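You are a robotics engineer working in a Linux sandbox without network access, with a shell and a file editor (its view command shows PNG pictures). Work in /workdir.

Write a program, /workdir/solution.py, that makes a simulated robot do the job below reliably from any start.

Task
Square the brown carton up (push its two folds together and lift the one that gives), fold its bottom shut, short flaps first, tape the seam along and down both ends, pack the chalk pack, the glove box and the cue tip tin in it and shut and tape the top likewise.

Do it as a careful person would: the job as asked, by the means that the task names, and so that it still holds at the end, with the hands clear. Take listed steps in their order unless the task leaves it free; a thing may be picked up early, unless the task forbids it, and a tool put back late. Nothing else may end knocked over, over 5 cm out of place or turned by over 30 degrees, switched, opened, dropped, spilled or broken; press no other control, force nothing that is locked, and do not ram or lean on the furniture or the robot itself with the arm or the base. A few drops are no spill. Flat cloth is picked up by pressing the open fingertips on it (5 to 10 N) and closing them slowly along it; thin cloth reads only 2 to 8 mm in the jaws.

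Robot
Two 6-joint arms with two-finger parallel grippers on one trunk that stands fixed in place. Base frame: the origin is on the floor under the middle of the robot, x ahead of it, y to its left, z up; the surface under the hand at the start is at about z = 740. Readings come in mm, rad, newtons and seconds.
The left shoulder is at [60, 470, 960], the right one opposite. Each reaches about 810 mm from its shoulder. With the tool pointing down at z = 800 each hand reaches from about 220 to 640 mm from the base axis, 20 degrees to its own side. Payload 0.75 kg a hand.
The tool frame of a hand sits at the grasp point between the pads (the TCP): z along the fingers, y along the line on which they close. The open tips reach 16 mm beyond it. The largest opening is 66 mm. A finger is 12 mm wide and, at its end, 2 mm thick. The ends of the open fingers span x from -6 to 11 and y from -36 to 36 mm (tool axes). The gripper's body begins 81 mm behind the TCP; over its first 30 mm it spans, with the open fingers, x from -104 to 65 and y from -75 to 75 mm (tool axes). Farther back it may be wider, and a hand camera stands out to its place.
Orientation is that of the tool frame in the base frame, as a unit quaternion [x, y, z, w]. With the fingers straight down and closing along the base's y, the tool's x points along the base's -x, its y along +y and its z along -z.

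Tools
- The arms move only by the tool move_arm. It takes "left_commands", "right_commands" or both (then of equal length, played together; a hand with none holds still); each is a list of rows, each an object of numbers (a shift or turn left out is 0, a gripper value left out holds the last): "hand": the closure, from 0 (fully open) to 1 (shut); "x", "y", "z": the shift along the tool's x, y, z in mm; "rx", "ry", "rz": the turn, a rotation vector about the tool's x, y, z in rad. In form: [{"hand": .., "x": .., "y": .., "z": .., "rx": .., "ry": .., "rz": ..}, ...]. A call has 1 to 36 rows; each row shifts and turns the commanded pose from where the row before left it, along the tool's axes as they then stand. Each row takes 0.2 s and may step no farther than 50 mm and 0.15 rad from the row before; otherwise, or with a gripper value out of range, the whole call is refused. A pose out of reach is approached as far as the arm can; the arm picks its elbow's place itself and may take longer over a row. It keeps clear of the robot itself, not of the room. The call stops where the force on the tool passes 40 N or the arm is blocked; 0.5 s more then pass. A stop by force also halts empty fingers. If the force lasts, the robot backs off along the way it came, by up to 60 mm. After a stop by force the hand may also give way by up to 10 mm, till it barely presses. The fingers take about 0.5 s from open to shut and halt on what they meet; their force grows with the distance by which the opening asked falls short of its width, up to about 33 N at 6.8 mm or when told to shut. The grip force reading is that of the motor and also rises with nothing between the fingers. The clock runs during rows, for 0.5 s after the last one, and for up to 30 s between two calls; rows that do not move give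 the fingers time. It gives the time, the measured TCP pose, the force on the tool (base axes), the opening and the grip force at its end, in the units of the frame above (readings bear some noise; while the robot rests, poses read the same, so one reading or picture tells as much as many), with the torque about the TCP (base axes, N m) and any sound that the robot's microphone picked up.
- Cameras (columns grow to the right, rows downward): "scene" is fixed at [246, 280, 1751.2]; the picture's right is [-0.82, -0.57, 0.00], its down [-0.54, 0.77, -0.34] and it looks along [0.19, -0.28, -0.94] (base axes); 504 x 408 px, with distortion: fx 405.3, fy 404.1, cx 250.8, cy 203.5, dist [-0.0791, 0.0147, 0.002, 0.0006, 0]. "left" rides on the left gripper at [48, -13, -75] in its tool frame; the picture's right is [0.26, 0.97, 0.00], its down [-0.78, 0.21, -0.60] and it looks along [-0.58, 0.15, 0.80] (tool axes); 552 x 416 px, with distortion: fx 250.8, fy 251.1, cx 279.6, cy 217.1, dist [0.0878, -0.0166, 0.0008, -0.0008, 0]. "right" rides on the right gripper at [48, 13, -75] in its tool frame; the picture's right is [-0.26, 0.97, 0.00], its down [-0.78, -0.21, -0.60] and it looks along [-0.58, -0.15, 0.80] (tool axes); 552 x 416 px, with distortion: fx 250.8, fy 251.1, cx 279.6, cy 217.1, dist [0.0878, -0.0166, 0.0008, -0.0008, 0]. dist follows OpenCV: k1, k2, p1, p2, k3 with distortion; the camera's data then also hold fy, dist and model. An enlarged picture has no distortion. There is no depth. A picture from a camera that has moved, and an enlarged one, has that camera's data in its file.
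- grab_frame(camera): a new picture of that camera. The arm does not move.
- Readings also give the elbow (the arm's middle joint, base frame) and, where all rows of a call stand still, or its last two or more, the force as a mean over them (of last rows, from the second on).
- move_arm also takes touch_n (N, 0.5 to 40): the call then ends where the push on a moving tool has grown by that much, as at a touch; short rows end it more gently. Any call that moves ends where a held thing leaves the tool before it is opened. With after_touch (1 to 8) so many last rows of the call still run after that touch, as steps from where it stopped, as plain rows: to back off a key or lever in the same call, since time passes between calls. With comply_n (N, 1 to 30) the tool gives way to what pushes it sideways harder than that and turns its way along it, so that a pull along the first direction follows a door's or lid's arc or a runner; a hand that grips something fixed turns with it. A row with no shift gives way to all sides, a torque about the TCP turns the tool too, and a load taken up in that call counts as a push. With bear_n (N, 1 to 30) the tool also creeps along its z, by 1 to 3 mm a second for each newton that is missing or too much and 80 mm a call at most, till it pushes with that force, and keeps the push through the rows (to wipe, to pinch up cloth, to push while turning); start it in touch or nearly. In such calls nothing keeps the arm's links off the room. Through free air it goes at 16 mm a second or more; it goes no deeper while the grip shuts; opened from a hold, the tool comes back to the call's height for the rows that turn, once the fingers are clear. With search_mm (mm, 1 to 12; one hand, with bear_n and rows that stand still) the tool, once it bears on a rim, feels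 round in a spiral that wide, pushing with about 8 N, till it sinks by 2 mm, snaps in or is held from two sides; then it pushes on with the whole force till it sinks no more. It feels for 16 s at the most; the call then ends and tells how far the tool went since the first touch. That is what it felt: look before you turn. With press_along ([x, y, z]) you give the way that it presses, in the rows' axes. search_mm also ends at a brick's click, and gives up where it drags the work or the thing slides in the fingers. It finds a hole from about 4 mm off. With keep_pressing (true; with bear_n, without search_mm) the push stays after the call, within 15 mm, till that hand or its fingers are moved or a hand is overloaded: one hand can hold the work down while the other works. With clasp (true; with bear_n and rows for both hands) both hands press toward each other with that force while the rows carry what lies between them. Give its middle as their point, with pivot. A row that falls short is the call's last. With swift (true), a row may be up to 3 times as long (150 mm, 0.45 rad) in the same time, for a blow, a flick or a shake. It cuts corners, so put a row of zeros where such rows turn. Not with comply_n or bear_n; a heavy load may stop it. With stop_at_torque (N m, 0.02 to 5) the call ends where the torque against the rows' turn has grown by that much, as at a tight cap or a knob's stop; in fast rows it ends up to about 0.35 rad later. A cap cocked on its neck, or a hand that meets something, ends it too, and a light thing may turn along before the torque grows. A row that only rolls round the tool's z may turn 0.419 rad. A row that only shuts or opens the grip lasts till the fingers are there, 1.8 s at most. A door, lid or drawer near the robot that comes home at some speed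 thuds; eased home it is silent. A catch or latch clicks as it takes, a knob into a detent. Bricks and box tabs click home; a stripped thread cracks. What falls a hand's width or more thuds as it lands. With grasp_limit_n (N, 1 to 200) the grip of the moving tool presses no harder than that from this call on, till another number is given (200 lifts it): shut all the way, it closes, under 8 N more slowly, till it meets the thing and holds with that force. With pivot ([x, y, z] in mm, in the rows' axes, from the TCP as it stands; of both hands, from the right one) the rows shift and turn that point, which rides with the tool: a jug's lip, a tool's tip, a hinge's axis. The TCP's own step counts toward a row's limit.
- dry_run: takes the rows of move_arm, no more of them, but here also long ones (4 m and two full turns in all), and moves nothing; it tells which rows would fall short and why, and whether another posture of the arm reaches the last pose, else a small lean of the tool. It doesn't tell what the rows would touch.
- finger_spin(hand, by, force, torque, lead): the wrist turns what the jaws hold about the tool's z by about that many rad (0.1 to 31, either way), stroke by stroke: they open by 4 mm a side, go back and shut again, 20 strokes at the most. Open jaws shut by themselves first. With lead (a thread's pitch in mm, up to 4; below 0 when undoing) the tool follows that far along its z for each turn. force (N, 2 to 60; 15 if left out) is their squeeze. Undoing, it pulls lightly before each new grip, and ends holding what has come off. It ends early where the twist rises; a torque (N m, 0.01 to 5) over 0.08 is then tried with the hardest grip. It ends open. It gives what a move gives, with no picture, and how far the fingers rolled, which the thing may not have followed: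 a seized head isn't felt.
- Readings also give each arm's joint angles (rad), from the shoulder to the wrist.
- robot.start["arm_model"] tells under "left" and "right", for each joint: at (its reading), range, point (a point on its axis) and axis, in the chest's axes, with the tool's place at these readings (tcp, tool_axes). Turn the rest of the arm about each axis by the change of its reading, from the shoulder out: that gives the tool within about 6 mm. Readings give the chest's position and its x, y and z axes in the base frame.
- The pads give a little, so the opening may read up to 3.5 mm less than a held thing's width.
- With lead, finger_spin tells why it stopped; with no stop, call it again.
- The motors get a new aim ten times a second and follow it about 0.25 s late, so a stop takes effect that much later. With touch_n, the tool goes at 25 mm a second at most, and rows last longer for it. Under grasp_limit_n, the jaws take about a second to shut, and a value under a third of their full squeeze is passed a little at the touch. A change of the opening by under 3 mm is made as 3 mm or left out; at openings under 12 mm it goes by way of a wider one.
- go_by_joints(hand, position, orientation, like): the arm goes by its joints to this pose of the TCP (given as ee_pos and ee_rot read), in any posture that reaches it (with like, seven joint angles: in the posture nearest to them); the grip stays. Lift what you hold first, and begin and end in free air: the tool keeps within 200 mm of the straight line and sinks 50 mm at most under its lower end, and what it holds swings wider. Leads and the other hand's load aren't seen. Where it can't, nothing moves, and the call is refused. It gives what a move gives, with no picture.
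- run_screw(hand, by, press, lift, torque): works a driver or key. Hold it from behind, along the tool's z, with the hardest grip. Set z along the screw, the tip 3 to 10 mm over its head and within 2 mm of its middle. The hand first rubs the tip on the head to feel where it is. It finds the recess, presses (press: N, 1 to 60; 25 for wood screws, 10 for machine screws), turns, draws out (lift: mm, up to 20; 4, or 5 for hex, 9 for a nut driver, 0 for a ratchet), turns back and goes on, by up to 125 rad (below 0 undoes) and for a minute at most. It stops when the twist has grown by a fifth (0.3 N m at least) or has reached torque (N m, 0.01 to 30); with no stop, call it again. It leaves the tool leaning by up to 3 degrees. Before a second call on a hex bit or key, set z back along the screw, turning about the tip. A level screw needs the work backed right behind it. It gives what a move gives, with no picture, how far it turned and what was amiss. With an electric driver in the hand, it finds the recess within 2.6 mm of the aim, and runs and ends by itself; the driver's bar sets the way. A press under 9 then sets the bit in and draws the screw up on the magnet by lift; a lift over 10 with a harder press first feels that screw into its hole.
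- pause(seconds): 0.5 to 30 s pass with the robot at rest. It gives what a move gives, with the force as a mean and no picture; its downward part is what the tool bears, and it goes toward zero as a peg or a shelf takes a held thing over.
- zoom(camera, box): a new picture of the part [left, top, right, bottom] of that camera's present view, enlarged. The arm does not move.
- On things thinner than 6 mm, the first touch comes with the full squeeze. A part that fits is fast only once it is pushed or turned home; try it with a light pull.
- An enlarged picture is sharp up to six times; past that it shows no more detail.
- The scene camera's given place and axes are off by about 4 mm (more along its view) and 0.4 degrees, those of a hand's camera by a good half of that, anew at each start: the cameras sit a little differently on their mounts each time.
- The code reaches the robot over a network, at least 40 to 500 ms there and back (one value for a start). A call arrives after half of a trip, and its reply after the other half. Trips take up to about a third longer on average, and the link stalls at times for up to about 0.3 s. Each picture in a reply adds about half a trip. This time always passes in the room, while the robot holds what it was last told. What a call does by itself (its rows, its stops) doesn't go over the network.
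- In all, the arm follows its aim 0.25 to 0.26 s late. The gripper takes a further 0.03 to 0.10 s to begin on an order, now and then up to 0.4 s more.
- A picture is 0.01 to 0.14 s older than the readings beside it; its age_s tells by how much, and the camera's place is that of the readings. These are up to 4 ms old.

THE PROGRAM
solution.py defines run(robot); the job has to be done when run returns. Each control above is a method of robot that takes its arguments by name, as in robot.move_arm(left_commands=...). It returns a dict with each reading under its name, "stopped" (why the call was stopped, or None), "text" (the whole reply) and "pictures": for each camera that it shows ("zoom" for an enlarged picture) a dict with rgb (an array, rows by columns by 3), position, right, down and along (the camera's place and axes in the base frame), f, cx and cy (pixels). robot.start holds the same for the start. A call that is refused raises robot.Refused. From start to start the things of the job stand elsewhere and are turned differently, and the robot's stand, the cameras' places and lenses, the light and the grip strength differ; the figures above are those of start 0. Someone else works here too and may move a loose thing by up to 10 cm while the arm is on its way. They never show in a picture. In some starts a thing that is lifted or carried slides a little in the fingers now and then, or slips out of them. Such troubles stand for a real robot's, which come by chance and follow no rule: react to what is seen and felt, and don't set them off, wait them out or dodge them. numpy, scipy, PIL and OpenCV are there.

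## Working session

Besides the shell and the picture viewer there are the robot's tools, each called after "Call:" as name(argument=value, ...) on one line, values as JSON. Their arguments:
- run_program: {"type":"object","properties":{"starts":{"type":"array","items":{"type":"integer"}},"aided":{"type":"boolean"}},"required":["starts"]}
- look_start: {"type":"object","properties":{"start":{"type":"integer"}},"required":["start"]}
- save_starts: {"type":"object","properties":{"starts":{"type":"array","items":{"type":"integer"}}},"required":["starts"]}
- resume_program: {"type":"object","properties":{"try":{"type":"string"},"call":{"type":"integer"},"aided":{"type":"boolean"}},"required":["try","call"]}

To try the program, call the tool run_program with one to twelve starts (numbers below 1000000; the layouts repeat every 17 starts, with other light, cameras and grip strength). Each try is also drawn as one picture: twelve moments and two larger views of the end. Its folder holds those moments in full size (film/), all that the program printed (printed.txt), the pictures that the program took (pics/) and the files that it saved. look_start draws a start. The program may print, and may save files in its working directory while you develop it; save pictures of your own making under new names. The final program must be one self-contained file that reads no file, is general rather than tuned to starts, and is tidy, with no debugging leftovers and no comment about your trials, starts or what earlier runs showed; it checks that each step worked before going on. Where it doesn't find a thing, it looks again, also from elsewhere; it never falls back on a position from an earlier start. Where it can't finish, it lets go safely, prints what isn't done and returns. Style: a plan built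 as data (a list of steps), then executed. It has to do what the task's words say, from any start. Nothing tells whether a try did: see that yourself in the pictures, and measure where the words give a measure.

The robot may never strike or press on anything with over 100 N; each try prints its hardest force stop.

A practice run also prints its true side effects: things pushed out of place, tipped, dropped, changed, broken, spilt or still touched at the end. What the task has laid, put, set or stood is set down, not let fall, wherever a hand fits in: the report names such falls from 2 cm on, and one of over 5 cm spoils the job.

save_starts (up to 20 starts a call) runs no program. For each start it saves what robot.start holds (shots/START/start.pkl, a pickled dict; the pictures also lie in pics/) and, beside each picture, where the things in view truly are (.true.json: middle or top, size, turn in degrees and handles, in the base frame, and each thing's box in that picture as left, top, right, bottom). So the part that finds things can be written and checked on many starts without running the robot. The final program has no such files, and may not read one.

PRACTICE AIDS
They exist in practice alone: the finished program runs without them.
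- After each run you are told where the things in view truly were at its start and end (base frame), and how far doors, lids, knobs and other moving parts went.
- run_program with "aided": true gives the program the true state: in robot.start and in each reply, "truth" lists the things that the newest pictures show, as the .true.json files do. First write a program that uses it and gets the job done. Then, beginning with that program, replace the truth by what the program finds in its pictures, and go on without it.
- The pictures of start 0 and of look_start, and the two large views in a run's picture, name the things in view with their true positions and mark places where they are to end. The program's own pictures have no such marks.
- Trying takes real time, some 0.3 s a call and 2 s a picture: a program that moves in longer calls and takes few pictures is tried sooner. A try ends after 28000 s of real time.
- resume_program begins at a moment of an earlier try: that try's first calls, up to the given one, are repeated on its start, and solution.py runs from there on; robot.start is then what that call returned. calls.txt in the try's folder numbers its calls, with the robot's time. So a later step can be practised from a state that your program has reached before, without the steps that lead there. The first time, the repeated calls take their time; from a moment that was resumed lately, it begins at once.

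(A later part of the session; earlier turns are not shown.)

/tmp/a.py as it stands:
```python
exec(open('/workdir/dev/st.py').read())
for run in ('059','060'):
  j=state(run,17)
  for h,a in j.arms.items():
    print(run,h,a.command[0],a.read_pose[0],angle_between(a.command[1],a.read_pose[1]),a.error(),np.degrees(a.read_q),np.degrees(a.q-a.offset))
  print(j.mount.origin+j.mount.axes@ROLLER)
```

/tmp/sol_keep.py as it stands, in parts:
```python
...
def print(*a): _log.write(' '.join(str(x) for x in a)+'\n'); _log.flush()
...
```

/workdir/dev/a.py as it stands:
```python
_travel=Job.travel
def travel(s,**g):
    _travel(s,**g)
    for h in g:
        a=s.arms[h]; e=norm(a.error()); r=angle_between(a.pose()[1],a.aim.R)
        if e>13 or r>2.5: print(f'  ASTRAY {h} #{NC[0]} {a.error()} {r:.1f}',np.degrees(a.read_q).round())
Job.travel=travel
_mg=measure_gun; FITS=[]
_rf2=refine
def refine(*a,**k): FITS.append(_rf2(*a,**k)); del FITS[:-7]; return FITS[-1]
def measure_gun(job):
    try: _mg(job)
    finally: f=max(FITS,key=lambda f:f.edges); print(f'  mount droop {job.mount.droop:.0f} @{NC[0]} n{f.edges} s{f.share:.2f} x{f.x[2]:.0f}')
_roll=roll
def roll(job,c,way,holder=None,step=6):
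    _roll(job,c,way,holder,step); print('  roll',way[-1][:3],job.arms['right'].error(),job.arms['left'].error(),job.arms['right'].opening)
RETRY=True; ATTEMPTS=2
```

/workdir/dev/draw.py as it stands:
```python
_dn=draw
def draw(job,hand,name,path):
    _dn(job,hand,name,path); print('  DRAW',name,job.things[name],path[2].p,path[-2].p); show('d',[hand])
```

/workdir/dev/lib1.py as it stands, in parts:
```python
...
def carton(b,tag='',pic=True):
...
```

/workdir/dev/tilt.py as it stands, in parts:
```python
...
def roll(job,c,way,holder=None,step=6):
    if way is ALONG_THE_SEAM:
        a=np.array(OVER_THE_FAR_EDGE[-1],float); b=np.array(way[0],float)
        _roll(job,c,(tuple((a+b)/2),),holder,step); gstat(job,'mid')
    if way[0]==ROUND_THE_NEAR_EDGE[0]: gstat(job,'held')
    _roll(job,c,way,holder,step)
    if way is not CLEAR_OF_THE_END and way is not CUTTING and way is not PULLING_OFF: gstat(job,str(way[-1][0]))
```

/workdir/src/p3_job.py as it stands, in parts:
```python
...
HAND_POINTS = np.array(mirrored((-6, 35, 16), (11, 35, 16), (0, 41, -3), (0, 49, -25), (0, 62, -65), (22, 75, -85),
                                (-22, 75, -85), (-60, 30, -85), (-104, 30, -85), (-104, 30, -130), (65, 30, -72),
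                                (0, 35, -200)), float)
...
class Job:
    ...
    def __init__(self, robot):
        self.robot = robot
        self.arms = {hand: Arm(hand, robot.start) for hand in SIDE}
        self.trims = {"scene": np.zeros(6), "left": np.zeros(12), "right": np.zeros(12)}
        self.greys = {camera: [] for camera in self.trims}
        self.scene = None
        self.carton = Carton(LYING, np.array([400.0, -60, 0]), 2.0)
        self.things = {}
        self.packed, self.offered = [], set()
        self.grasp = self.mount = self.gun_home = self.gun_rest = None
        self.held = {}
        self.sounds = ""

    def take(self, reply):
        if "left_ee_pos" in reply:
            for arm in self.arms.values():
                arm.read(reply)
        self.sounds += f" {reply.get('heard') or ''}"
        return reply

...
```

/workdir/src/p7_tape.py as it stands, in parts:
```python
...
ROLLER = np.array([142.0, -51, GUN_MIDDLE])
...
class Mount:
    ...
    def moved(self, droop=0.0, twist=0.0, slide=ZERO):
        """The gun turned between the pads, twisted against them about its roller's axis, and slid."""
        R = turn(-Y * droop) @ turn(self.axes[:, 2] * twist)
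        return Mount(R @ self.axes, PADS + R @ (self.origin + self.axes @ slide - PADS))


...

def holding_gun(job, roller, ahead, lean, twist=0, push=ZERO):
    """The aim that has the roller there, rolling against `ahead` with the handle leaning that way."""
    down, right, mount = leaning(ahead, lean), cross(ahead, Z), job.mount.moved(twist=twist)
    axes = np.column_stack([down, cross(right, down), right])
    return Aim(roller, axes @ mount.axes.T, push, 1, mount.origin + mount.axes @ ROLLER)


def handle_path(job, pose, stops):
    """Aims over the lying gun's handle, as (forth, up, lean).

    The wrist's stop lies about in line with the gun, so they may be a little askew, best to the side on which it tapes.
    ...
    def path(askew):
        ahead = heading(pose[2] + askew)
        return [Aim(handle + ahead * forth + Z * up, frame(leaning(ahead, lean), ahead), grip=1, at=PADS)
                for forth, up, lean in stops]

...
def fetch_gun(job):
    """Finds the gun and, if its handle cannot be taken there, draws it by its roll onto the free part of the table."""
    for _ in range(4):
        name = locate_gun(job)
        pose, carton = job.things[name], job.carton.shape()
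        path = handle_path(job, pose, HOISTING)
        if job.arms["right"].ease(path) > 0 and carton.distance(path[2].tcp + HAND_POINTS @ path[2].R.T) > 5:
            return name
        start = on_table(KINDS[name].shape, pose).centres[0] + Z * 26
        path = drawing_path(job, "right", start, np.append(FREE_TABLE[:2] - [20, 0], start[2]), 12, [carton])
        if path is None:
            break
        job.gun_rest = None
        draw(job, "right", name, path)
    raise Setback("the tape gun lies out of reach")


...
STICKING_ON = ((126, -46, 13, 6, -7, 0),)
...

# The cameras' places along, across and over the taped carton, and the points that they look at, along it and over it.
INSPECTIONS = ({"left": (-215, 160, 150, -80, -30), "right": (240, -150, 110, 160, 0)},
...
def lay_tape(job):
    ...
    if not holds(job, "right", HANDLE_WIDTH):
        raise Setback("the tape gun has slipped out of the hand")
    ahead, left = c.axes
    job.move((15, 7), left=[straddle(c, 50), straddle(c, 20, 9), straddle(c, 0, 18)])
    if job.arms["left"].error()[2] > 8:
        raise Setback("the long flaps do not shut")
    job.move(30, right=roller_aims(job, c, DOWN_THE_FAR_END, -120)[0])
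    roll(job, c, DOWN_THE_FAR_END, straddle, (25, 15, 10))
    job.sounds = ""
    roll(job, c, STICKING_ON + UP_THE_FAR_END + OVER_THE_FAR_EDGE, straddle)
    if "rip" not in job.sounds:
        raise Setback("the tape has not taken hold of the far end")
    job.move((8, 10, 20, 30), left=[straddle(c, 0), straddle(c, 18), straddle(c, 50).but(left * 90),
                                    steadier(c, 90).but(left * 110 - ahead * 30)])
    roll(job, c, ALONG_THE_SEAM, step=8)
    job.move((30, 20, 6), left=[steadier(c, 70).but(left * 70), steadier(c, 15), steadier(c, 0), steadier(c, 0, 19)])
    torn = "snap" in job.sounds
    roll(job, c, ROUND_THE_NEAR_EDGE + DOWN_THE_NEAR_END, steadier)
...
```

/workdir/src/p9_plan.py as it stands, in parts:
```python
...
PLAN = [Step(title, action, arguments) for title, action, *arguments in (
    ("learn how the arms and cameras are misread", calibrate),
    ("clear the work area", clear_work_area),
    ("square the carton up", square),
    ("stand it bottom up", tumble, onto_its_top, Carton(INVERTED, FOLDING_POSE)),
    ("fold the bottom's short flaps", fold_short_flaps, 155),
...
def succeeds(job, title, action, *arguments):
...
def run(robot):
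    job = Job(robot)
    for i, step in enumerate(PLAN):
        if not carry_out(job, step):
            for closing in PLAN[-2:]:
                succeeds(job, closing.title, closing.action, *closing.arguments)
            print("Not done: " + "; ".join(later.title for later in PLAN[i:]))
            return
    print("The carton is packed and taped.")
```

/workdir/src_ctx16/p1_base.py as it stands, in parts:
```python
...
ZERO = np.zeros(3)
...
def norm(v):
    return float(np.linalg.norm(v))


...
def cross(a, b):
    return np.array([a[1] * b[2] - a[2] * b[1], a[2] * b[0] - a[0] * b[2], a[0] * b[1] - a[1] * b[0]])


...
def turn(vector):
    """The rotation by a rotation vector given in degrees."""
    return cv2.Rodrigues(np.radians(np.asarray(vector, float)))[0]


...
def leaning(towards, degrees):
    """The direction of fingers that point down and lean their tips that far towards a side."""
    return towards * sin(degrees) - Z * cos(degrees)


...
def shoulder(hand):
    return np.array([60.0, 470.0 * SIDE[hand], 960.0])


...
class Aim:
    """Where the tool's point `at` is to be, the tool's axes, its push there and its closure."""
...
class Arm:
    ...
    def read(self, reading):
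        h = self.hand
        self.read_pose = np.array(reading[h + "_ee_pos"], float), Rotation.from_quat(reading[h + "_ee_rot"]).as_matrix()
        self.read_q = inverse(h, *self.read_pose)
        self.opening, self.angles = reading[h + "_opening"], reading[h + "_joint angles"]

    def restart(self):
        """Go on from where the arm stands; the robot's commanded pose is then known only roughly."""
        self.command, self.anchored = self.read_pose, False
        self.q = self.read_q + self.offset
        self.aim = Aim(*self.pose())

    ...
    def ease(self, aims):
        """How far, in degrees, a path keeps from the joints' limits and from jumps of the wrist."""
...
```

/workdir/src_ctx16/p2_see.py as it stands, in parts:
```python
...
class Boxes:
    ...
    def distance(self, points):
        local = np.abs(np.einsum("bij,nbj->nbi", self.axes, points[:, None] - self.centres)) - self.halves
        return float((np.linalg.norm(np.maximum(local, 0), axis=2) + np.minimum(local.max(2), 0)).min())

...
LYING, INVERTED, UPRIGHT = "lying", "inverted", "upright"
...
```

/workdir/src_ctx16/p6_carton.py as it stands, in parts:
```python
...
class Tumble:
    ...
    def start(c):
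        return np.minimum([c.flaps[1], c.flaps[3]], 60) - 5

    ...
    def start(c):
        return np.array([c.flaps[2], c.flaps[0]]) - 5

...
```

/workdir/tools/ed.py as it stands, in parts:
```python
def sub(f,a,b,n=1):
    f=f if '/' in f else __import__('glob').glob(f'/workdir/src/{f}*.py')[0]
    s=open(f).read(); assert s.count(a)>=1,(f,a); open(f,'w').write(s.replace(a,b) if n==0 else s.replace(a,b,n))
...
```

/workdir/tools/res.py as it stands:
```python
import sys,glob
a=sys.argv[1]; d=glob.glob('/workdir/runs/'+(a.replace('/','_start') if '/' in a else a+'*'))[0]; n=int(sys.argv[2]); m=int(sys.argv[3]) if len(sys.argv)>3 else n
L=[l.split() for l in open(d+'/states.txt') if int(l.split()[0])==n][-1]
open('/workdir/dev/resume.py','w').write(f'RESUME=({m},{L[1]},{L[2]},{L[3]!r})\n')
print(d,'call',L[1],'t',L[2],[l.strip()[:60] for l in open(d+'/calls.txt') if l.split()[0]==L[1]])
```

```bash
cd /workdir; n=$(ls runs | tail -1 | cut -d_ -f1); for d in runs/${n}_*; do echo $d; grep -E "  G |mount droop|Setback|GAVE|EXC" $d/log.txt | sed 's/true //; s/  */ /g'; done
```

```text
runs/111_start102
 mount droop 70 @219 n71 s0.97 x1
 G 134 #226 tilt 1 axis 1 lean 10 roller [130. -5.2 -45.2] handle_y -9 | read tilt -0.2 axis 0.7 roller_y -4 handle_y -1 marg 30
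 G 65 #229 tilt 2 axis -1 lean 35 roller [57.1 -2.6 9.7] handle_y -9 | read tilt 0.4 axis -0.4 roller_y -3 handle_y -2 marg 57
 G mid #232 tilt 2 axis -1 lean 38 roller [-12.5 -3.2 8.6] handle_y -9 | read tilt 0.7 axis -0.4 roller_y -3 handle_y -3 marg 59
 G -70 #234 tilt 2 axis -0 lean 41 roller [-76.9 -1.7 8.7] handle_y -8 | read tilt 0.3 axis -0.1 roller_y -2 handle_y -1 marg 51
 G held #236 tilt 2 axis -0 lean 41 roller [-77.1 -0.7 9. ] handle_y -7 | read tilt 0.1 axis -0.1 roller_y -2 handle_y -1 marg 51
 G -126 #238 tilt 0 axis 3 lean 52 roller [-128.3 1.2 -48.7] handle_y -7 | read tilt -0.5 axis 0.7 roller_y -1 handle_y -1 marg 41
Setback while trying to lay the tape gun down: a move was stopped: stopped in row 3 (right hand): the held thing left the tool; the commanded pose is now the measured one
Setback while trying to lay the tape gun down: a move was stopped: right hand out of reach, approached as far as the arm can: row 3 (row 3: the arm would meet the robot's body; short by 3.0 mm and 0.0 rad)
Setback while trying to lay the tape gun down: a move was stopped: right hand out of reach, approached as far as the arm can: row 4 (row 4: the arm would meet the robot's body; short by 9.0 mm and 0.0 rad)
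Setback while trying to lay the tape gun down: a move was stopped: right hand out of reach, approached as far as the arm can: row 3 (row 3: the arm would meet the robot's body; short by 5.0 mm and 0.0 rad)
Setback while trying to lay the tape gun down: a move was stopped: right hand out of reach, approached as far as the arm can: row 4 (row 4: the arm would meet the robot's body; short by 8.0 mm and 0.0 rad)
Setback while trying to lay the tape gun down: a move was stopped: right hand out of reach, approached as far as the arm can: row 3 (row 3: the arm would meet the robot's body; short by 6.0 mm and 0.0 rad)
Setback while trying to lay the tape gun down: a move was stopped: right hand out of reach, approached as far as the arm can: row 3 (row 3: the arm would meet the robot's body; short by 5.0 mm and 0.0 rad)
Setback while trying to lay the tape gun down: a move was stopped: right hand out of reach, approached as far as the arm can: row 3 (row 3: the arm would meet the robot's body; short by 5.0 mm and 0.0 rad)
Setback while trying to lay the tape gun down: a move was stopped: right hand out of reach, approached as far as the arm can: row 3 (row 3: the arm would meet the robot's body; short by 3.0 mm and 0.0 rad)
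GAVE UP
runs/111_start103
 mount droop 74 @184 n75 s1.00 x-0
 G 134 #191 tilt 0 axis 2 lean 10 roller [133.1 -5.1 -44.3] handle_y -4 | read tilt -0.2 axis 0.1 roller_y -6 handle_y -3 marg 24
 G 65 #194 tilt 2 axis -2 lean 35 roller [60. -2.1 9.4] handle_y -6 | read tilt 0.5 axis -0.8 roller_y -6 handle_y -4 marg 60
 G mid #197 tilt 2 axis -2 lean 38 roller [-6.5 0.2 8.6] handle_y -4 | read tilt 0.4 axis -1.3 roller_y -4 handle_y -1 marg 56
 G -70 #199 tilt 2 axis -1 lean 41 roller [-69.9 0.6 8.7] handle_y -4 | read tilt 0.4 axis -1.1 roller_y -3 handle_y -0 marg 49
 G held #201 tilt 2 axis -1 lean 41 roller [-69. -0.4 9. ] handle_y -4 | read tilt 0.3 axis -1.0 roller_y -4 handle_y -1 marg 49
 G -126 #203 tilt 0 axis 1 lean 52 roller [-127.2 7. -51.5] handle_y 3 | read tilt -0.4 axis -0.8 roller_y -1 handle_y 5 marg 39
 mount droop 73 @406 n76 s1.00 x-2
 G 134 #413 tilt 0 axis 2 lean 9 roller [132.6 -1.6 -44.2] handle_y -1 | read tilt -0.3 axis -0.0 roller_y -2 handle_y 1 marg 32
 G 65 #416 tilt 2 axis -1 lean 34 roller [59. 2.1 9. ] handle_y -4 | read tilt 0.1 axis -1.0 roller_y -5 handle_y -2 marg 42
 G mid #419 tilt 3 axis -2 lean 38 roller [-6.6 5.1 9.6] handle_y -3 | read tilt 0.5 axis -1.3 roller_y -2 handle_y 0 marg 44
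 G -70 #421 tilt 3 axis -0 lean 41 roller [-73.5 5.5 9.2] handle_y -4 | read tilt 0.8 axis -1.0 roller_y -2 handle_y -1 marg 51
 G held #423 tilt 3 axis -1 lean 40 roller [-75.4 5.5 8.9] handle_y -4 | read tilt 0.8 axis -1.0 roller_y -2 handle_y -1 marg 51
 G -126 #425 tilt 0 axis 3 lean 52 roller [-127. 7.7 -50.7] handle_y -2 | read tilt -0.8 axis 0.1 roller_y -4 handle_y 0 marg 45
runs/111_start104
 mount droop 65 @201 n65 s0.97 x1
 G 134 #208 tilt 1 axis 0 lean 10 roller [130. -1.7 -44.2] handle_y -6 | read tilt -0.2 axis -0.1 roller_y -3 handle_y -3 marg 33
 G 65 #211 tilt 3 axis -1 lean 34 roller [53.8 1.6 10.2] handle_y -7 | read tilt 0.7 axis -1.7 roller_y -4 handle_y -4 marg 51
 G mid #214 tilt 4 axis -1 lean 38 roller [-11.9 8.3 9.8] handle_y -3 | read tilt 1.1 axis -1.6 roller_y 0 handle_y -1 marg 54
 G -70 #216 tilt 4 axis -1 lean 41 roller [-74.7 10. 9.7] handle_y -2 | read tilt 0.9 axis -1.2 roller_y 1 handle_y -0 marg 57
 G held #218 tilt 4 axis -1 lean 41 roller [-76.4 10. 9.8] handle_y -2 | read tilt 0.7 axis -1.2 roller_y 0 handle_y -0 marg 57
 G -126 #220 tilt 1 axis 5 lean 53 roller [-129. 17.6 -48.6] handle_y -1 | read tilt -0.6 axis 0.2 roller_y 1 handle_y 1 marg 45
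 mount droop 65 @271 n68 s0.96 x0
 G 134 #278 tilt 0 axis 2 lean 10 roller [130.1 5.1 -44.3] handle_y 5 | read tilt -0.2 axis -0.1 roller_y 6 handle_y 7 marg 31
 G 65 #281 tilt 1 axis -3 lean 33 roller [50.8 4.6 9.3] handle_y 5 | read tilt 0.8 axis -1.5 roller_y 7 handle_y 6 marg 52
 G mid #284 tilt 1 axis -1 lean 37 roller [-13.4 4.7 8.9] handle_y 5 | read tilt 1.0 axis -1.5 roller_y 7 handle_y 6 marg 55
 G -70 #286 tilt 2 axis -2 lean 41 roller [-77.9 7.7 9.2] handle_y 6 | read tilt 1.1 axis -1.6 roller_y 7 handle_y 6 marg 58
 G held #288 tilt 2 axis -2 lean 41 roller [-78.9 7.7 9.2] handle_y 6 | read tilt 1.0 axis -1.5 roller_y 7 handle_y 6 marg 58
 G -126 #290 tilt -1 axis 3 lean 53 roller [-127.5 11.4 -48.3] handle_y 7 | read tilt -0.4 axis -0.1 roller_y 7 handle_y 8 marg 45
 mount droop 64 @502 n64 s0.96 x0
 G 134 #509 tilt 1 axis -2 lean 10 roller [133.4 9.1 -42.6] handle_y 4 | read tilt 0.0 axis 0.5 roller_y 7 handle_y 7 marg 39
 G 65 #512 tilt 3 axis 0 lean 33 roller [54.5 14.2 10.4] handle_y 2 | read tilt 1.0 axis -0.5 roller_y 7 handle_y 5 marg 34
 G mid #515 tilt 3 axis 0 lean 37 roller [-11.3 12.7 9. ] handle_y 2 | read tilt 0.8 axis -0.5 roller_y 6 handle_y 5 marg 34
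 G -70 #517 tilt 4 axis 0 lean 41 roller [-75.1 15.9 9.1] handle_y 2 | read tilt 1.0 axis -1.1 roller_y 6 handle_y 5 marg 42
 G held #519 tilt 4 axis 0 lean 41 roller [-76. 16. 9.2] handle_y 1 | read tilt 1.3 axis -1.0 roller_y 6 handle_y 4 marg 42
 G -126 #521 tilt 0 axis 3 lean 53 roller [-127.3 15.3 -46.7] handle_y 7 | read tilt -1.1 axis -0.4 roller_y 4 handle_y 8 marg 37
runs/111_start105
 mount droop 68 @226 n69 s0.99 x1
 G 134 #233 tilt 1 axis -0 lean 9 roller [130.5 -3.6 -43. ] handle_y -9 | read tilt 0.1 axis 0.9 roller_y 1 handle_y 3 marg 30
 G 65 #236 tilt 1 axis -1 lean 33 roller [53.5 -5.4 9.3] handle_y -9 | read tilt 0.9 axis 0.0 roller_y 0 handle_y 0 marg 56
 G mid #239 tilt 1 axis -0 lean 36 roller [-11.8 -4.3 9.6] handle_y -7 | read tilt 1.0 axis -0.3 roller_y 1 handle_y 0 marg 59
 G -70 #241 tilt 2 axis -0 lean 41 roller [-74.4 -0.7 9.2] handle_y -7 | read tilt 0.7 axis -0.2 roller_y -1 handle_y 0 marg 53
 G held #243 tilt 2 axis -0 lean 41 roller [-75.4 -0.8 8.2] handle_y -6 | read tilt 0.6 axis -0.1 roller_y -1 handle_y 0 marg 53
 G -126 #245 tilt 0 axis 4 lean 52 roller [-128. 6.1 -46.7] handle_y -5 | read tilt -0.2 axis 1.3 roller_y 1 handle_y 0 marg 42
 mount droop 68 @455 n66 s0.99 x4
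 G 134 #462 tilt 1 axis 1 lean 10 roller [134.5 -1.5 -43.6] handle_y -5 | read tilt 0.1 axis 1.0 roller_y 5 handle_y 8 marg 37
 G 65 #465 tilt 3 axis 0 lean 33 roller [55.9 6.4 9.1] handle_y -7 | read tilt 0.8 axis -0.2 roller_y 5 handle_y 6 marg 40
 G mid #468 tilt 4 axis -1 lean 36 roller [-12.9 7.9 9.2] handle_y -7 | read tilt 1.3 axis -0.6 roller_y 4 handle_y 4 marg 41
 G -70 #470 tilt 4 axis 0 lean 40 roller [-77.3 9.7 9.3] handle_y -6 | read tilt 1.2 axis -0.4 roller_y 4 handle_y 4 marg 50
 G held #472 tilt 4 axis 0 lean 40 roller [-76.4 9.7 9.7] handle_y -6 | read tilt 1.1 axis -0.4 roller_y 3 handle_y 3 marg 50
 G -126 #474 tilt 1 axis 5 lean 52 roller [-128.4 18.9 -48.1] handle_y 1 | read tilt -0.6 axis 0.2 roller_y 4 handle_y 8 marg 43
runs/111_start106
 mount droop 70 @216 n82 s1.00 x2
 G 134 #223 tilt 1 axis -3 lean 10 roller [128.3 2.1 -42.5] handle_y -3 | read tilt -0.2 axis -0.4 roller_y -5 handle_y -4 marg 31
 G 65 #226 tilt 1 axis -2 lean 34 roller [49.8 -2.1 9.1] handle_y -2 | read tilt 0.3 axis -1.8 roller_y -5 handle_y -3 marg 58
 G mid #229 tilt 1 axis -1 lean 38 roller [-14.8 -0.4 8.6] handle_y -1 | read tilt 0.7 axis -1.7 roller_y -2 handle_y -2 marg 58
 G -70 #231 tilt 1 axis -1 lean 41 roller [-78.5 1.7 9. ] handle_y 1 | read tilt 0.2 axis -1.3 roller_y -1 handle_y 1 marg 50
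 G held #233 tilt 1 axis -1 lean 41 roller [-79.5 1.6 8. ] handle_y 1 | read tilt 0.1 axis -1.3 roller_y -2 handle_y 1 marg 50
 G -126 #235 tilt -1 axis 2 lean 53 roller [-128.2 4.6 -47.5] handle_y 3 | read tilt -0.4 axis -0.4 roller_y 0 handle_y 3 marg 40
 mount droop 75 @438 n76 s0.92 x3
 G 134 #445 tilt 1 axis -1 lean 9 roller [127.6 5.1 -42.3] handle_y 0 | read tilt -0.1 axis 0.0 roller_y -0 handle_y 3 marg 28
 G 65 #448 tilt 2 axis 0 lean 34 roller [53.2 6.3 9. ] handle_y -1 | read tilt 0.4 axis -1.3 roller_y -1 handle_y 2 marg 46
 G mid #451 tilt 3 axis -1 lean 37 roller [-15.2 9.5 9.3] handle_y 0 | read tilt 0.5 axis -1.4 roller_y 1 handle_y 3 marg 49
 G -70 #453 tilt 3 axis -0 lean 41 roller [-79.8 10.2 9.7] handle_y -0 | read tilt 0.7 axis -1.4 roller_y 1 handle_y 4 marg 56
 G held #455 tilt 3 axis -0 lean 41 roller [-80.9 9.3 9.7] handle_y -1 | read tilt 0.8 axis -1.5 roller_y 1 handle_y 3 marg 56
 G -126 #457 tilt 0 axis 3 lean 52 roller [-128.8 8.1 -49. ] handle_y -1 | read tilt -0.7 axis -0.7 roller_y -3 handle_y 3 marg 49
runs/111_start107
 mount droop 68 @217 n66 s0.97 x-1
 G 134 #224 tilt 2 axis -4 lean 9 roller [129. 2.9 -45.7] handle_y -7 | read tilt -0.0 axis 0.6 roller_y -3 handle_y -1 marg 31
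 G 65 #227 tilt 1 axis -1 lean 35 roller [ 60.3 -10.4 9.4] handle_y -11 | read tilt 0.6 axis -1.0 roller_y -5 handle_y -3 marg 54
 G mid #230 tilt 2 axis -3 lean 37 roller [-10.3 -7.6 9. ] handle_y -10 | read tilt 1.0 axis -1.1 roller_y -2 handle_y -1 marg 57
 G -70 #232 tilt 1 axis -1 lean 41 roller [-73.8 -8.8 9.2] handle_y -10 | read tilt 0.8 axis -0.8 roller_y -2 handle_y -1 marg 55
 G held #234 tilt 1 axis -1 lean 41 roller [-73.6 -8.8 9.7] handle_y -10 | read tilt 0.7 axis -0.6 roller_y -2 handle_y -1 marg 55
 G -126 #236 tilt -1 axis -2 lean 52 roller [-127.2 2.5 -45.7] handle_y 12 | read tilt -0.7 axis -3.1 roller_y 6 handle_y 19 marg 43
 mount droop 69 @448 n66 s0.97 x-2
 G 134 #455 tilt 2 axis -2 lean 9 roller [127.8 4.4 -47.2] handle_y -5 | read tilt 0.1 axis 0.2 roller_y 0 handle_y 3 marg 36
 G 65 #458 tilt 3 axis -1 lean 35 roller [58.4 0.1 9.7] handle_y -8 | read tilt 0.8 axis -1.5 roller_y -2 handle_y 1 marg 37
 G mid #461 tilt 3 axis -1 lean 37 roller [-10.4 0.9 9.3] handle_y -8 | read tilt 1.1 axis -1.4 roller_y 0 handle_y 2 marg 39
 G -70 #463 tilt 3 axis -1 lean 40 roller [-78.4 1.8 8.5] handle_y -7 | read tilt 1.1 axis -1.3 roller_y 1 handle_y 3 marg 47
 G held #465 tilt 3 axis -1 lean 40 roller [-78.4 1.8 8.5] handle_y -7 | read tilt 0.9 axis -1.2 roller_y 0 handle_y 3 marg 47
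 G -126 #467 tilt 2 axis 2 lean 52 roller [-127. 7. -48.9] handle_y -6 | read tilt -0.4 axis -0.2 roller_y -1 handle_y 4 marg 42
runs/111_start108
Setback while trying to clear the work area: a move was stopped: stopped in row 6 (left hand): the held thing left the tool; the commanded pose is now the measured one
 mount droop 63 @234 n57 s0.90 x1
 G 134 #241 tilt 2 axis -3 lean 9 roller [127.6 -1.8 -41.8] handle_y -11 | read tilt 0.0 axis 0.2 roller_y -6 handle_y -6 marg 39
 G 65 #244 tilt 3 axis -2 lean 32 roller [48.6 -3.4 10.2] handle_y -13 | read tilt 1.0 axis -1.2 roller_y -6 handle_y -7 marg 46
 G mid #247 tilt 3 axis -1 lean 36 roller [-17.8 -2. 10.4] handle_y -11 | read tilt 1.0 axis -1.1 roller_y -4 handle_y -6 marg 49
 G -70 #249 tilt 4 axis -1 lean 41 roller [-79.3 1.9 9.4] handle_y -11 | read tilt 1.0 axis -1.0 roller_y -4 handle_y -5 marg 58
 G held #251 tilt 4 axis -1 lean 41 roller [-80.2 0.8 9.4] handle_y -12 | read tilt 0.8 axis -0.9 roller_y -6 handle_y -6 marg 58
 G -126 #253 tilt 0 axis 6 lean 53 roller [-129.4 7.6 -44.9] handle_y -9 | read tilt -0.9 axis 0.4 roller_y -5 handle_y -3 marg 48
 mount droop 65 @461 n64 s0.98 x3
 G 134 #468 tilt 1 axis 2 lean 9 roller [128.2 -0.3 -48.4] handle_y -4 | read tilt -0.3 axis 0.7 roller_y -0 handle_y 0 marg 41
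 G 65 #471 tilt 5 axis -1 lean 34 roller [57.8 10. 9.2] handle_y -7 | read tilt 0.9 axis -0.9 roller_y 1 handle_y -2 marg 32
 G mid #474 tilt 6 axis -1 lean 38 roller [-6.8 12.3 10.3] handle_y -8 | read tilt 1.2 axis -1.3 roller_y -0 handle_y -3 marg 33
 G -70 #476 tilt 6 axis 0 lean 41 roller [-72.8 13.4 9.9] handle_y -8 | read tilt 1.1 axis -1.3 roller_y -0 handle_y -2 marg 41
 G held #478 tilt 6 axis 0 lean 41 roller [-73.6 13.5 10. ] handle_y -8 | read tilt 1.1 axis -1.3 roller_y -0 handle_y -3 marg 41
 G -126 #480 tilt 1 axis 7 lean 53 roller [-128.5 18. -50. ] handle_y -7 | read tilt -0.5 axis 0.4 roller_y -1 handle_y -1 marg 38
runs/111_start109
 mount droop 75 @216 n80 s1.00 x2
 G 134 #223 tilt 0 axis 1 lean 10 roller [129.1 -2.7 -41.3] handle_y -2 | read tilt 0.1 axis -0.7 roller_y -7 handle_y -7 marg 21
 G 65 #226 tilt 1 axis -2 lean 35 roller [58.2 -3.3 9. ] handle_y -4 | read tilt 0.2 axis -1.8 roller_y -9 handle_y -7 marg 57
 G mid #229 tilt 1 axis -1 lean 38 roller [-9.4 -1.3 9.3] handle_y -1 | read tilt 0.5 axis -1.8 roller_y -6 handle_y -4 marg 53
 G -70 #231 tilt 1 axis -2 lean 41 roller [-75. 0.1 8. ] handle_y 1 | read tilt 0.4 axis -1.7 roller_y -3 handle_y -1 marg 46
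 G held #233 tilt 1 axis -2 lean 42 roller [-73. -0.9 8.9] handle_y 0 | read tilt 0.3 axis -1.5 roller_y -4 handle_y -2 marg 46
 G -126 #235 tilt -1 axis -0 lean 53 roller [-126.4 4.1 -50.3] handle_y 8 | read tilt -0.4 axis -2.2 roller_y -2 handle_y 6 marg 37
 mount droop 74 @438 n77 s1.00 x0
 G 134 #445 tilt 0 axis 1 lean 10 roller [128.7 -0.3 -41.6] handle_y -0 | read tilt -0.0 axis -0.4 roller_y -5 handle_y -4 marg 31
 G 65 #448 tilt 1 axis -1 lean 35 roller [56.6 -1.8 9.8] handle_y -2 | read tilt 0.3 axis -1.7 roller_y -7 handle_y -5 marg 44
 G mid #451 tilt 2 axis -3 lean 38 roller [-11.9 1.4 8.8] handle_y -1 | read tilt 0.8 axis -2.0 roller_y -4 handle_y -3 marg 46
 G -70 #453 tilt 2 axis -2 lean 41 roller [-78.7 2. 8.6] handle_y -1 | read tilt 0.7 axis -1.7 roller_y -3 handle_y -2 marg 54
 G held #455 tilt 2 axis -2 lean 42 roller [-76.8 1. 9.4] handle_y -1 | read tilt 0.6 axis -1.5 roller_y -3 handle_y -2 marg 54
 G -126 #457 tilt -1 axis 2 lean 53 roller [-126.7 3.6 -49.9] handle_y 1 | read tilt -0.9 axis -0.9 roller_y -5 handle_y 1 marg 47
runs/111_start110
 mount droop 65 @240 n59 s0.97 x2
 G 134 #247 tilt 1 axis -2 lean 9 roller [125.9 -4.4 -44. ] handle_y -9 | read tilt -0.2 axis 0.5 roller_y -5 handle_y -3 marg 35
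 G 65 #250 tilt 1 axis -1 lean 35 roller [53.5 -7.9 9.7] handle_y -9 | read tilt 0.6 axis -0.4 roller_y -4 handle_y -4 marg 52
 G mid #253 tilt 1 axis -2 lean 38 roller [-15.1 -8.2 9.6] handle_y -8 | read tilt 0.6 axis -0.8 roller_y -4 handle_y -3 marg 55
 G -70 #255 tilt 1 axis -1 lean 41 roller [-73.6 -6.6 10. ] handle_y -7 | read tilt 0.9 axis -0.4 roller_y -2 handle_y -3 marg 56
 G held #257 tilt 1 axis -1 lean 41 roller [-80.8 -6.7 8.5] handle_y -7 | read tilt 0.7 axis -0.5 roller_y -3 handle_y -3 marg 56
 G -126 #259 tilt -2 axis 3 lean 53 roller [-128.5 -3.2 -45.9] handle_y -5 | read tilt -0.8 axis 0.5 roller_y -3 handle_y -1 marg 43
 mount droop 65 @477 n58 s0.94 x0
 G 134 #484 tilt 1 axis 1 lean 9 roller [125.5 2.5 -45.4] handle_y -2 | read tilt 0.1 axis 0.4 roller_y 3 handle_y 5 marg 39
 G 65 #487 tilt 5 axis -1 lean 35 roller [55.5 13.5 9.8] handle_y -4 | read tilt 0.9 axis -0.5 roller_y 3 handle_y 2 marg 36
 G mid #490 tilt 5 axis -1 lean 38 roller [-13.8 11.7 9.7] handle_y -6 | read tilt 1.1 axis -1.0 roller_y 1 handle_y 1 marg 36
 G -70 #492 tilt 5 axis 0 lean 41 roller [-82.8 13. 9.3] handle_y -5 | read tilt 1.7 axis -1.2 roller_y 3 handle_y 1 marg 44
 G held #494 tilt 5 axis 0 lean 41 roller [-83.7 13.1 9.3] handle_y -4 | read tilt 1.4 axis -1.0 roller_y 1 handle_y 0 marg 44
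 G -126 #496 tilt 0 axis 5 lean 54 roller [-126.7 11.7 -45.1] handle_y -4 | read tilt -0.7 axis 0.5 roller_y -1 handle_y 1 marg 38
runs/111_start111
Setback while trying to learn how the arms and cameras are misread: the carton was moved during the survey
 mount droop 70 @306 n69 s0.96 x-0
 G 134 #313 tilt 1 axis 1 lean 9 roller [127.5 -0.1 -42. ] handle_y -5 | read tilt 0.0 axis 0.8 roller_y -1 handle_y 1 marg 30
 G 65 #316 tilt 0 axis -1 lean 33 roller [49.8 -9.8 9.3] handle_y -9 | read tilt 0.5 axis -0.0 roller_y -4 handle_y -4 marg 56
 G mid #319 tilt 0 axis -1 lean 36 roller [-16.6 -8.5 8.6] handle_y -6 | read tilt 0.5 axis -0.1 roller_y -2 handle_y -2 marg 59
 G -70 #321 tilt 1 axis -2 lean 41 roller [-78.8 -7.9 9.2] handle_y -7 | read tilt 0.7 axis -0.2 roller_y -3 handle_y -3 marg 53
 G held #323 tilt 1 axis -2 lean 41 roller [-79.8 -7.9 9.2] handle_y -7 | read tilt 0.5 axis -0.3 roller_y -4 handle_y -3 marg 53
 G -126 #325 tilt -1 axis -0 lean 53 roller [-128.1 -4. -43.6] handle_y -1 | read tilt -0.7 axis -0.4 roller_y -2 handle_y 3 marg 42
 mount droop 72 @548 n69 s0.93 x0
 G 134 #555 tilt 1 axis 1 lean 10 roller [127.8 1.3 -39.6] handle_y -3 | read tilt 0.3 axis 0.7 roller_y 4 handle_y 3 marg 33
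 G 65 #558 tilt 1 axis -2 lean 32 roller [47. -2.5 9.6] handle_y -4 | read tilt 0.5 axis -1.0 roller_y 1 handle_y 0 marg 41
 G mid #561 tilt 1 axis -1 lean 35 roller [-21.8 -2.7 8.5] handle_y -4 | read tilt 0.7 axis -0.9 roller_y 2 handle_y 1 marg 43
 G -70 #563 tilt 2 axis -1 lean 40 roller [-83.3 0.1 9.3] handle_y -4 | read tilt 1.1 axis -1.2 roller_y 2 handle_y 0 marg 51
 G held #565 tilt 2 axis -1 lean 40 roller [-84.3 0.2 9.3] handle_y -4 | read tilt 1.1 axis -1.0 roller_y 1 handle_y -0 marg 51
 G -126 #567 tilt -1 axis 3 lean 53 roller [-127.2 0.1 -44.9] handle_y -5 | read tilt -0.8 axis -0.0 roller_y -3 handle_y -1 marg 44
```

```bash
cd /workdir; sed -n '/== 7 /,$p' runs/111_start102/log.txt | cut -c1-210 | head -40; head -30 runs/111_start102/texts.txt | cut -c1-250 | tail -12; sed -n '/^def drawing_path/,/^def /p;/^def draw(/,/^def /p;/^def clear_of/,/^def /p' src/p5_items.py; grep -n "rooms_left" src/*.py; grep -h "robot's body" runs/*/texts.txt | wc -l; grep -l "robot's body" runs/*/texts.txt | tail -20
```

```text
== 7 lay the tape gun down t=426 #242
  STOP 437.3 stopped in row 3 (right hand): the held thing left the tool; the commanded pose is now the measured one
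Setback while trying to lay the tape gun down: a move was stopped: stopped in row 3 (right hand): the held thing left the tool; the commanded pose is now the measured one
  tape gun on edge #252 [ 387.4 -417.8   -4.1] m460 err [ 3.5  1.1 -1.1] 
  tape gun #257 [ 333.  -521.3  -24.9] m1213 err [1.  0.7 1.1] 
  tape gun #260 [ 334.5 -522.2  -24.8] m1394 err [ 2.5 -0.2  1.2] 
  tape gun #263 [ 332.5 -519.6  -24.7] m1635 err [0.5 2.4 1.3] 
Setback while trying to lay the tape gun down: a move was stopped: right hand out of reach, approached as far as the arm can: row 3 (row 3: the arm would meet the robot's body; short by 3.0 mm and 0.0 rad)
  tape gun #271 [ 334.2 -522.   -24.9] m1404 err [ 2.2 -0.   1.1] 
  tape gun #274 [ 334.2 -522.1  -24.8] m1387 err [ 2.2 -0.1  1.2] 
  tape gun #277 [ 332.2 -519.7  -24.6] m1618 err [0.2 2.3 1.4] 
Setback while trying to lay the tape gun down: a move was stopped: right hand out of reach, approached as far as the arm can: row 4 (row 4: the arm would meet the robot's body; short by 9.0 mm and 0.0 rad)
  tape gun #285 [ 334.5 -522.2  -24.9] m1400 err [ 2.5 -0.2  1.1] 
  tape gun #288 [ 334.5 -522.2  -24.8] m1397 err [ 2.5 -0.2  1.2] 
  tape gun #291 [ 332.2 -520.3  -24.6] m1784 err [0.2 1.7 1.4] 
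Setback while trying to lay the tape gun down: a move was stopped: right hand out of reach, approached as far as the arm can: row 3 (row 3: the arm would meet the robot's body; short by 5.0 mm and 0.0 rad)
  tape gun #300 [ 334.2 -522.3  -24.8] m1406 err [ 2.2 -0.3  1.2] 
  tape gun #303 [ 334.4 -522.2  -24.9] m1407 err [ 2.4 -0.2  1.1] 
  tape gun #306 [ 332.4 -519.5  -24.7] m1649 err [0.4 2.5 1.3] 
Setback while trying to lay the tape gun down: a move was stopped: right hand out of reach, approached as far as the arm can: row 4 (row 4: the arm would meet the robot's body; short by 8.0 mm and 0.0 rad)
  tape gun #314 [ 334.4 -522.5  -24.8] m1349 err [ 2.4 -0.5  1.2] 
  tape gun #317 [ 334.4 -522.5  -24.8] m1347 err [ 2.4 -0.5  1.2] 
  tape gun #320 [ 332.5 -519.8  -24.9] m1649 err [0.5 2.2 1.1] 
Setback while trying to lay the tape gun down: a move was stopped: right hand out of reach, approached as far as the arm can: row 3 (row 3: the arm would meet the robot's body; short by 6.0 mm and 0.0 rad)
  tape gun #328 [ 334.3 -522.   -24.9] m1408 err [ 2.3 -0.   1.1] 
  tape gun #331 [ 334.2 -522.   -24.8] m1403 err [ 2.2 -0.   1.2] 
  tape gun #334 [ 332.2 -520.   -24.4] m1705 err [0.2 2.  1.6] 
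  SHORT 1.7999999999999545 clock: 566.8
left_ee_pos: [407.8, -29.8, 1126.7]
left_ee_rot: [0.614, 0.692, -0.252, 0.283]
left_ft_force: [-0.2, -0.3, 0.4]
left_ft_torque: [-0.02, 0.0, -0.02]
left_opening: 0.0
left_grasp_force: 16.4
left_joint angles: [0.829, 0.518, 0.0, 0.791, 0.456, 1.197, -0.651]
left_elbow: [195.1, 322.8, 1191.0]
right_ee_pos: [255.6, -506.8, 815.4]
right_ee_rot: [0.974, -0.223, 0.026, 0.015]
right_ft_force: [1.1, -2.1, 2.3]
right_ft_torque: [0.03, 0.05, 0.01]
def drawing_path(job, hand, start, end, force, shapes):
    """The shut fingertips' way down onto a thing's top and along the table with it, or None."""
    def tips(t, up, tilt, roll, press=0.0):
        p = start + (end - start) * t
        outwards = unit((p - shoulder(hand)) * [1, 1, 0])
        return Aim(p + Z * up, frame(leaning(outwards, tilt * (1 - 0.6 * t)), outwards) @ turn(Z * roll),
                   (unit(end - start) * 0.5 * (t > 0) - Z) * press, 1, np.array([-6, 0, 16.0]))

    def merit(path):
        sweep = np.vstack([aim.tcp + HAND_POINTS[6:] @ aim.R.T for aim in path])
        return min([job.arms[hand].ease(path), 8] + [shape.distance(sweep) for shape in shapes])

    paths = [[backed(tips(0, 50, tilt, roll), 90), tips(0, 30, tilt, roll), tips(0, 0, tilt, roll)]
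             + [tips(t, 0, tilt, roll, force) for t in (0, 0.1, 0.5, 1)] + [tips(1, 80, tilt, roll)]
             for tilt in range(20, 53, 4) for roll in (16, -16)]
    path = max(paths, key=merit)
    return path if merit(path) > 0 else None


def draw(job, hand, name, path):
def draw(job, hand, name, path):
    """Runs a drawing path, unless the thing is no longer there."""
    hover, over, *rest = path
    job.travel(**{hand: hover})
    job.move(20, 1, **{hand: over})
    moved = has_moved(job.views_past_carton(over.p, 60 + KINDS[name].size[0] / 2, hand), name, job.things[name])
    job.move((8, 8, 8, 8, 8, 15), **{hand: hover if moved else rest})


def shift_thing(job, name):
src/p3_job.py:38:def rooms_left(points, floor, back=630):
src/p3_job.py:131:            return np.array([*rooms_left(points, TABLE + 50), elbow_room(hand, q), carton.distance(points) - 10, apart])
src/p4_steps.py:15:                and min(*rooms_left(points, TABLE + 60), elbow_room(hand, q)) > 30:
src/p5_items.py:53:    return min([ease, *rooms_left(sweep[4:], TABLE, max(630, aim.p[0] + 50)), carton.distance(sweep) - 6]
0head: cannot open 'runs/111_start102/texts.txt' for reading: No such file or directory
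```

View /workdir/runs/111_start102/film.png

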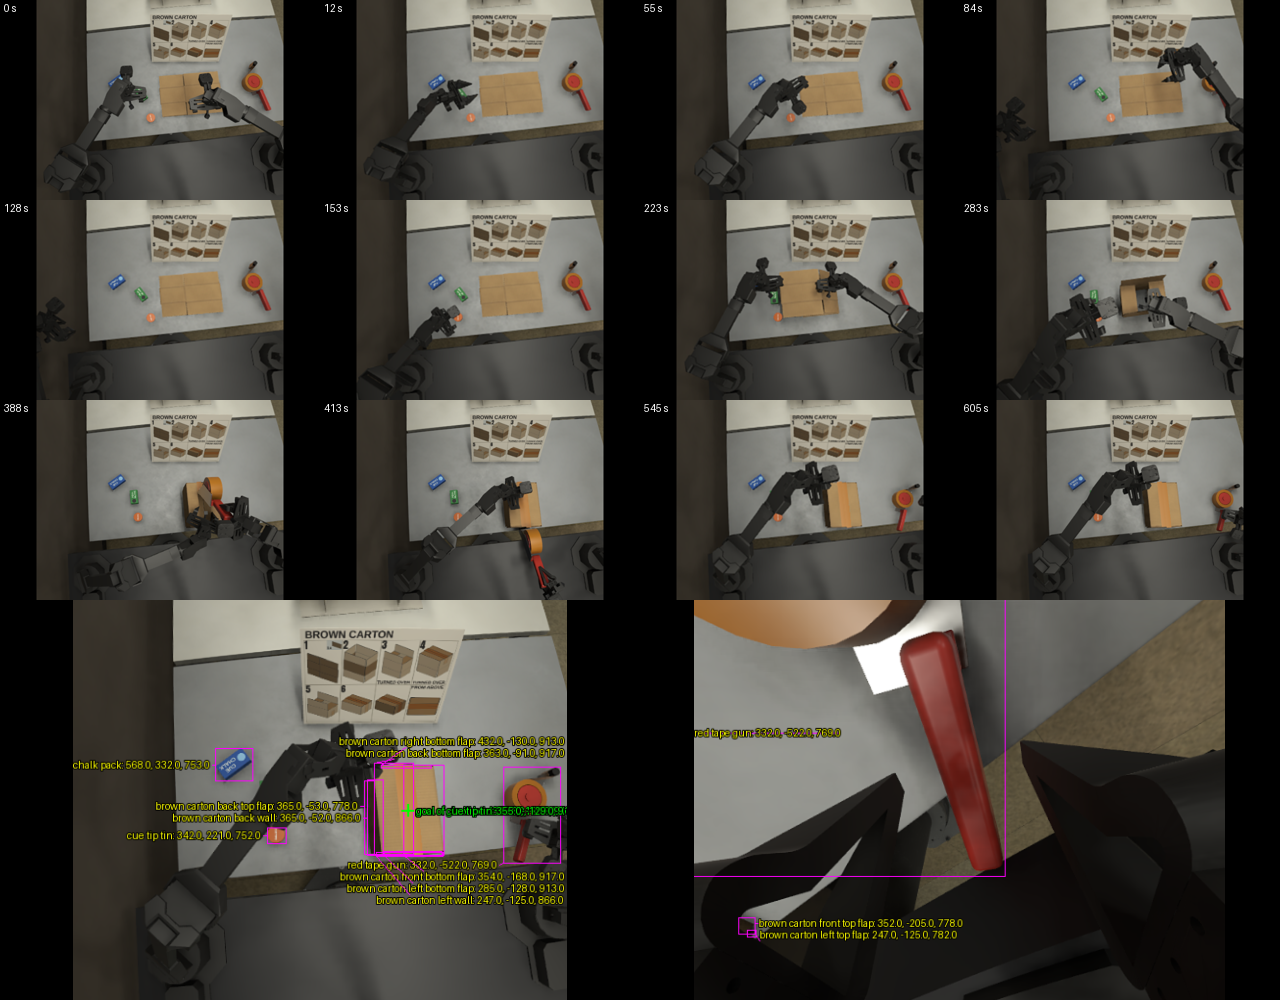

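```bash
cd /workdir; cp -r src src_ctx17; cat tools/ed.py; python3 - <<'EOF'
exec(open('/workdir/tools/ed.py').read())
sub('p7','''def holding_gun(job, roller, ahead, lean, twist=0, push=ZERO):
    """The aim that has the roller there, rolling against `ahead` with the handle leaning that way."""
    down, right, mount = leaning(ahead, lean), cross(ahead, Z), job.mount.moved(twist=twist)
    axes = np.column_stack([down, cross(right, down), right])
    return Aim(roller, axes @ mount.axes.T, push, 1, mount.origin + mount.axes @ ROLLER)
''','''def holding_gun(job, roller, ahead, lean, twist=0, push=ZERO):
    """The aim that has the roller there, rolling against `ahead` with the handle leaning that way.

    A push cants the roller onto its right end, where it lays no tape, so the aim cants it the other way.
    """
    down, right, mount = leaning(ahead, lean), cross(ahead, Z), job.mount.moved(twist=twist)
    cant = job.cant * cross(push, right) / max(norm(push), 6)
    axes = turn(cant) @ np.column_stack([down, cross(right, down), right])
    return Aim(roller + right * 2 * norm(cant) * np.sign(job.cant), axes @ mount.axes.T, push, 1, mount.origin + mount.axes @ ROLLER)
''')
sub('p7','''        if job.arms["right"].ease(path) > 0 and carton.distance(path[2].tcp + HAND_POINTS @ path[2].R.T) > 5:
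            return name
''','''        room = min(carton.distance(path[2].tcp + HAND_POINTS @ path[2].R.T) - 5, norm((path[2].p - shoulder("right"))[:2]) - 245)
        if room > 0 and job.arms["right"].ease(path) > 0:
            return name
''')
sub('p7','''# The cameras' places along''','''# The roller's cant under a push, per degree between the gun and the fingers, and what is added to it for each further strip.
CANT = {INVERTED: 0.08, UPRIGHT: 0.16}
CANT_CHANGES = (0, 2, -2)

# The cameras' places along''')
sub('p7','''    job.sounds = ""
    roll(job, c, STICKING_ON''','''    job.cant = CANT[c.stance] * (90 - job.mount.droop) + CANT_CHANGES[job.strips.count(c.stance) % len(CANT_CHANGES)]
    job.strips.append(c.stance)
    job.sounds = ""
    roll(job, c, STICKING_ON''')
sub('p3','''        self.held = {}
''','''        self.held = {}
        self.cant, self.strips = 0.0, []
''')
sub('p9','''            for closing in PLAN[-2:]:
                succeeds(job, closing.title, closing.action, *closing.arguments)
            print("Not done: " + "; ".join(later.title for later in PLAN[i:]))
''','''            tidied = [last.title for last in PLAN[-2:] if succeeds(job, last.title, last.action, *last.arguments)]
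            print("Not done: " + ("; ".join(later.title for later in PLAN[i:] if later.title not in tidied) or "nothing"))
''')
EOF
sed -i 's/^    if way\[0\]==ROUND_THE_NEAR_EDGE\[0\]: gstat(job,.held.)$/    if way[0]==STICKING_ON[0]: _roll(job,c,way[:2],holder,step); gstat(job,"far"); way=way[2:]/' dev/tilt.py
sed -i 's/if way is not CLEAR_OF_THE_END and/if way is not DOWN_THE_FAR_END and way is not CLEAR_OF_THE_END and/' dev/tilt.py; tail -8 dev/tilt.py
grep -n "#25[0-9]\|^25[0-9] " runs/111_start102/calls.txt
python3 tools/res.py 111/102 7; python3 - <<'EOF'
s=open('/workdir/dev/resume.py').read(); a=s.split(',',2); open('/workdir/dev/resume.py','w').write(a[0]+',254,'+a[2])
EOF
cat > dev/fresh.py <<'EOF'
_co=carry_out; FRESH=[1]
def carry_out(job,step):
    if FRESH and job.robot.start.get('clock',0)>0:
        FRESH.pop(); job.take(job.robot.start); [a.restart() for a in job.arms.values()]; job.arms['right'].weight=0.; job.arms['right'].carried=np.zeros((0,3)); job.held={}
    return _co(job,step)
EOF
tools/mk.sh dev/a.py dev/draw.py dev/fresh.py "ATTEMPTS=3" "LAST=7"
```

```text
def sub(f,a,b,n=1):
    f=f if '/' in f else __import__('glob').glob(f'/workdir/src/{f}*.py')[0]
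    s=open(f).read(); assert s.count(a)>=1,(f,a); open(f,'w').write(s.replace(a,b) if n==0 else s.replace(a,b,n))
def cut(f,a,b,new):
    f=f if '/' in f else __import__('glob').glob(f'/workdir/src/{f}*.py')[0]
    s=open(f).read(); i=s.index(a); j=len(s) if b is None else s.index(b,i+1); open(f,'w').write(s[:i]+new+s[j:])
    print(f"  G {tag} #{NC[0]} true tilt {t['tilt']-90} axis {ax(A):.0f} lean {lean:.0f} roller {ro} handle_y {ha[1]:.0f} | read tilt {-np.degrees(np.arcsin(B[2,2])):.1f} axis {ax(B):.1f} roller_y {pr[1]:.0f} handle_y {ph[1]:.0f} marg {a.margin(a.q):.0f}")
def roll(job,c,way,holder=None,step=6):
    if way is ALONG_THE_SEAM:
        a=np.array(OVER_THE_FAR_EDGE[-1],float); b=np.array(way[0],float)
        _roll(job,c,(tuple((a+b)/2),),holder,step); gstat(job,'mid')
    if way[0]==STICKING_ON[0]: _roll(job,c,way[:2],holder,step); gstat(job,"far"); way=way[2:]
    _roll(job,c,way,holder,step)
    if way is not DOWN_THE_FAR_END and way is not CLEAR_OF_THE_END and way is not CUTTING and way is not PULLING_OFF: gstat(job,str(way[-1][0]))
250:250 449.6 s move_arm
251:251 449.7 s zoom
252:252 449.9 s grab_frame
253:253 453.0 s move_arm
254:254 459.9 s move_arm
255:255 462.9 s move_arm
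256:256 463.0 s zoom
257:257 463.2 s grab_frame
258:258 465.4 s move_arm
259:259 465.5 s zoom
/workdir/runs/111_start102 call 242 t 425.9 ['242 425.9 s move_arm']
```

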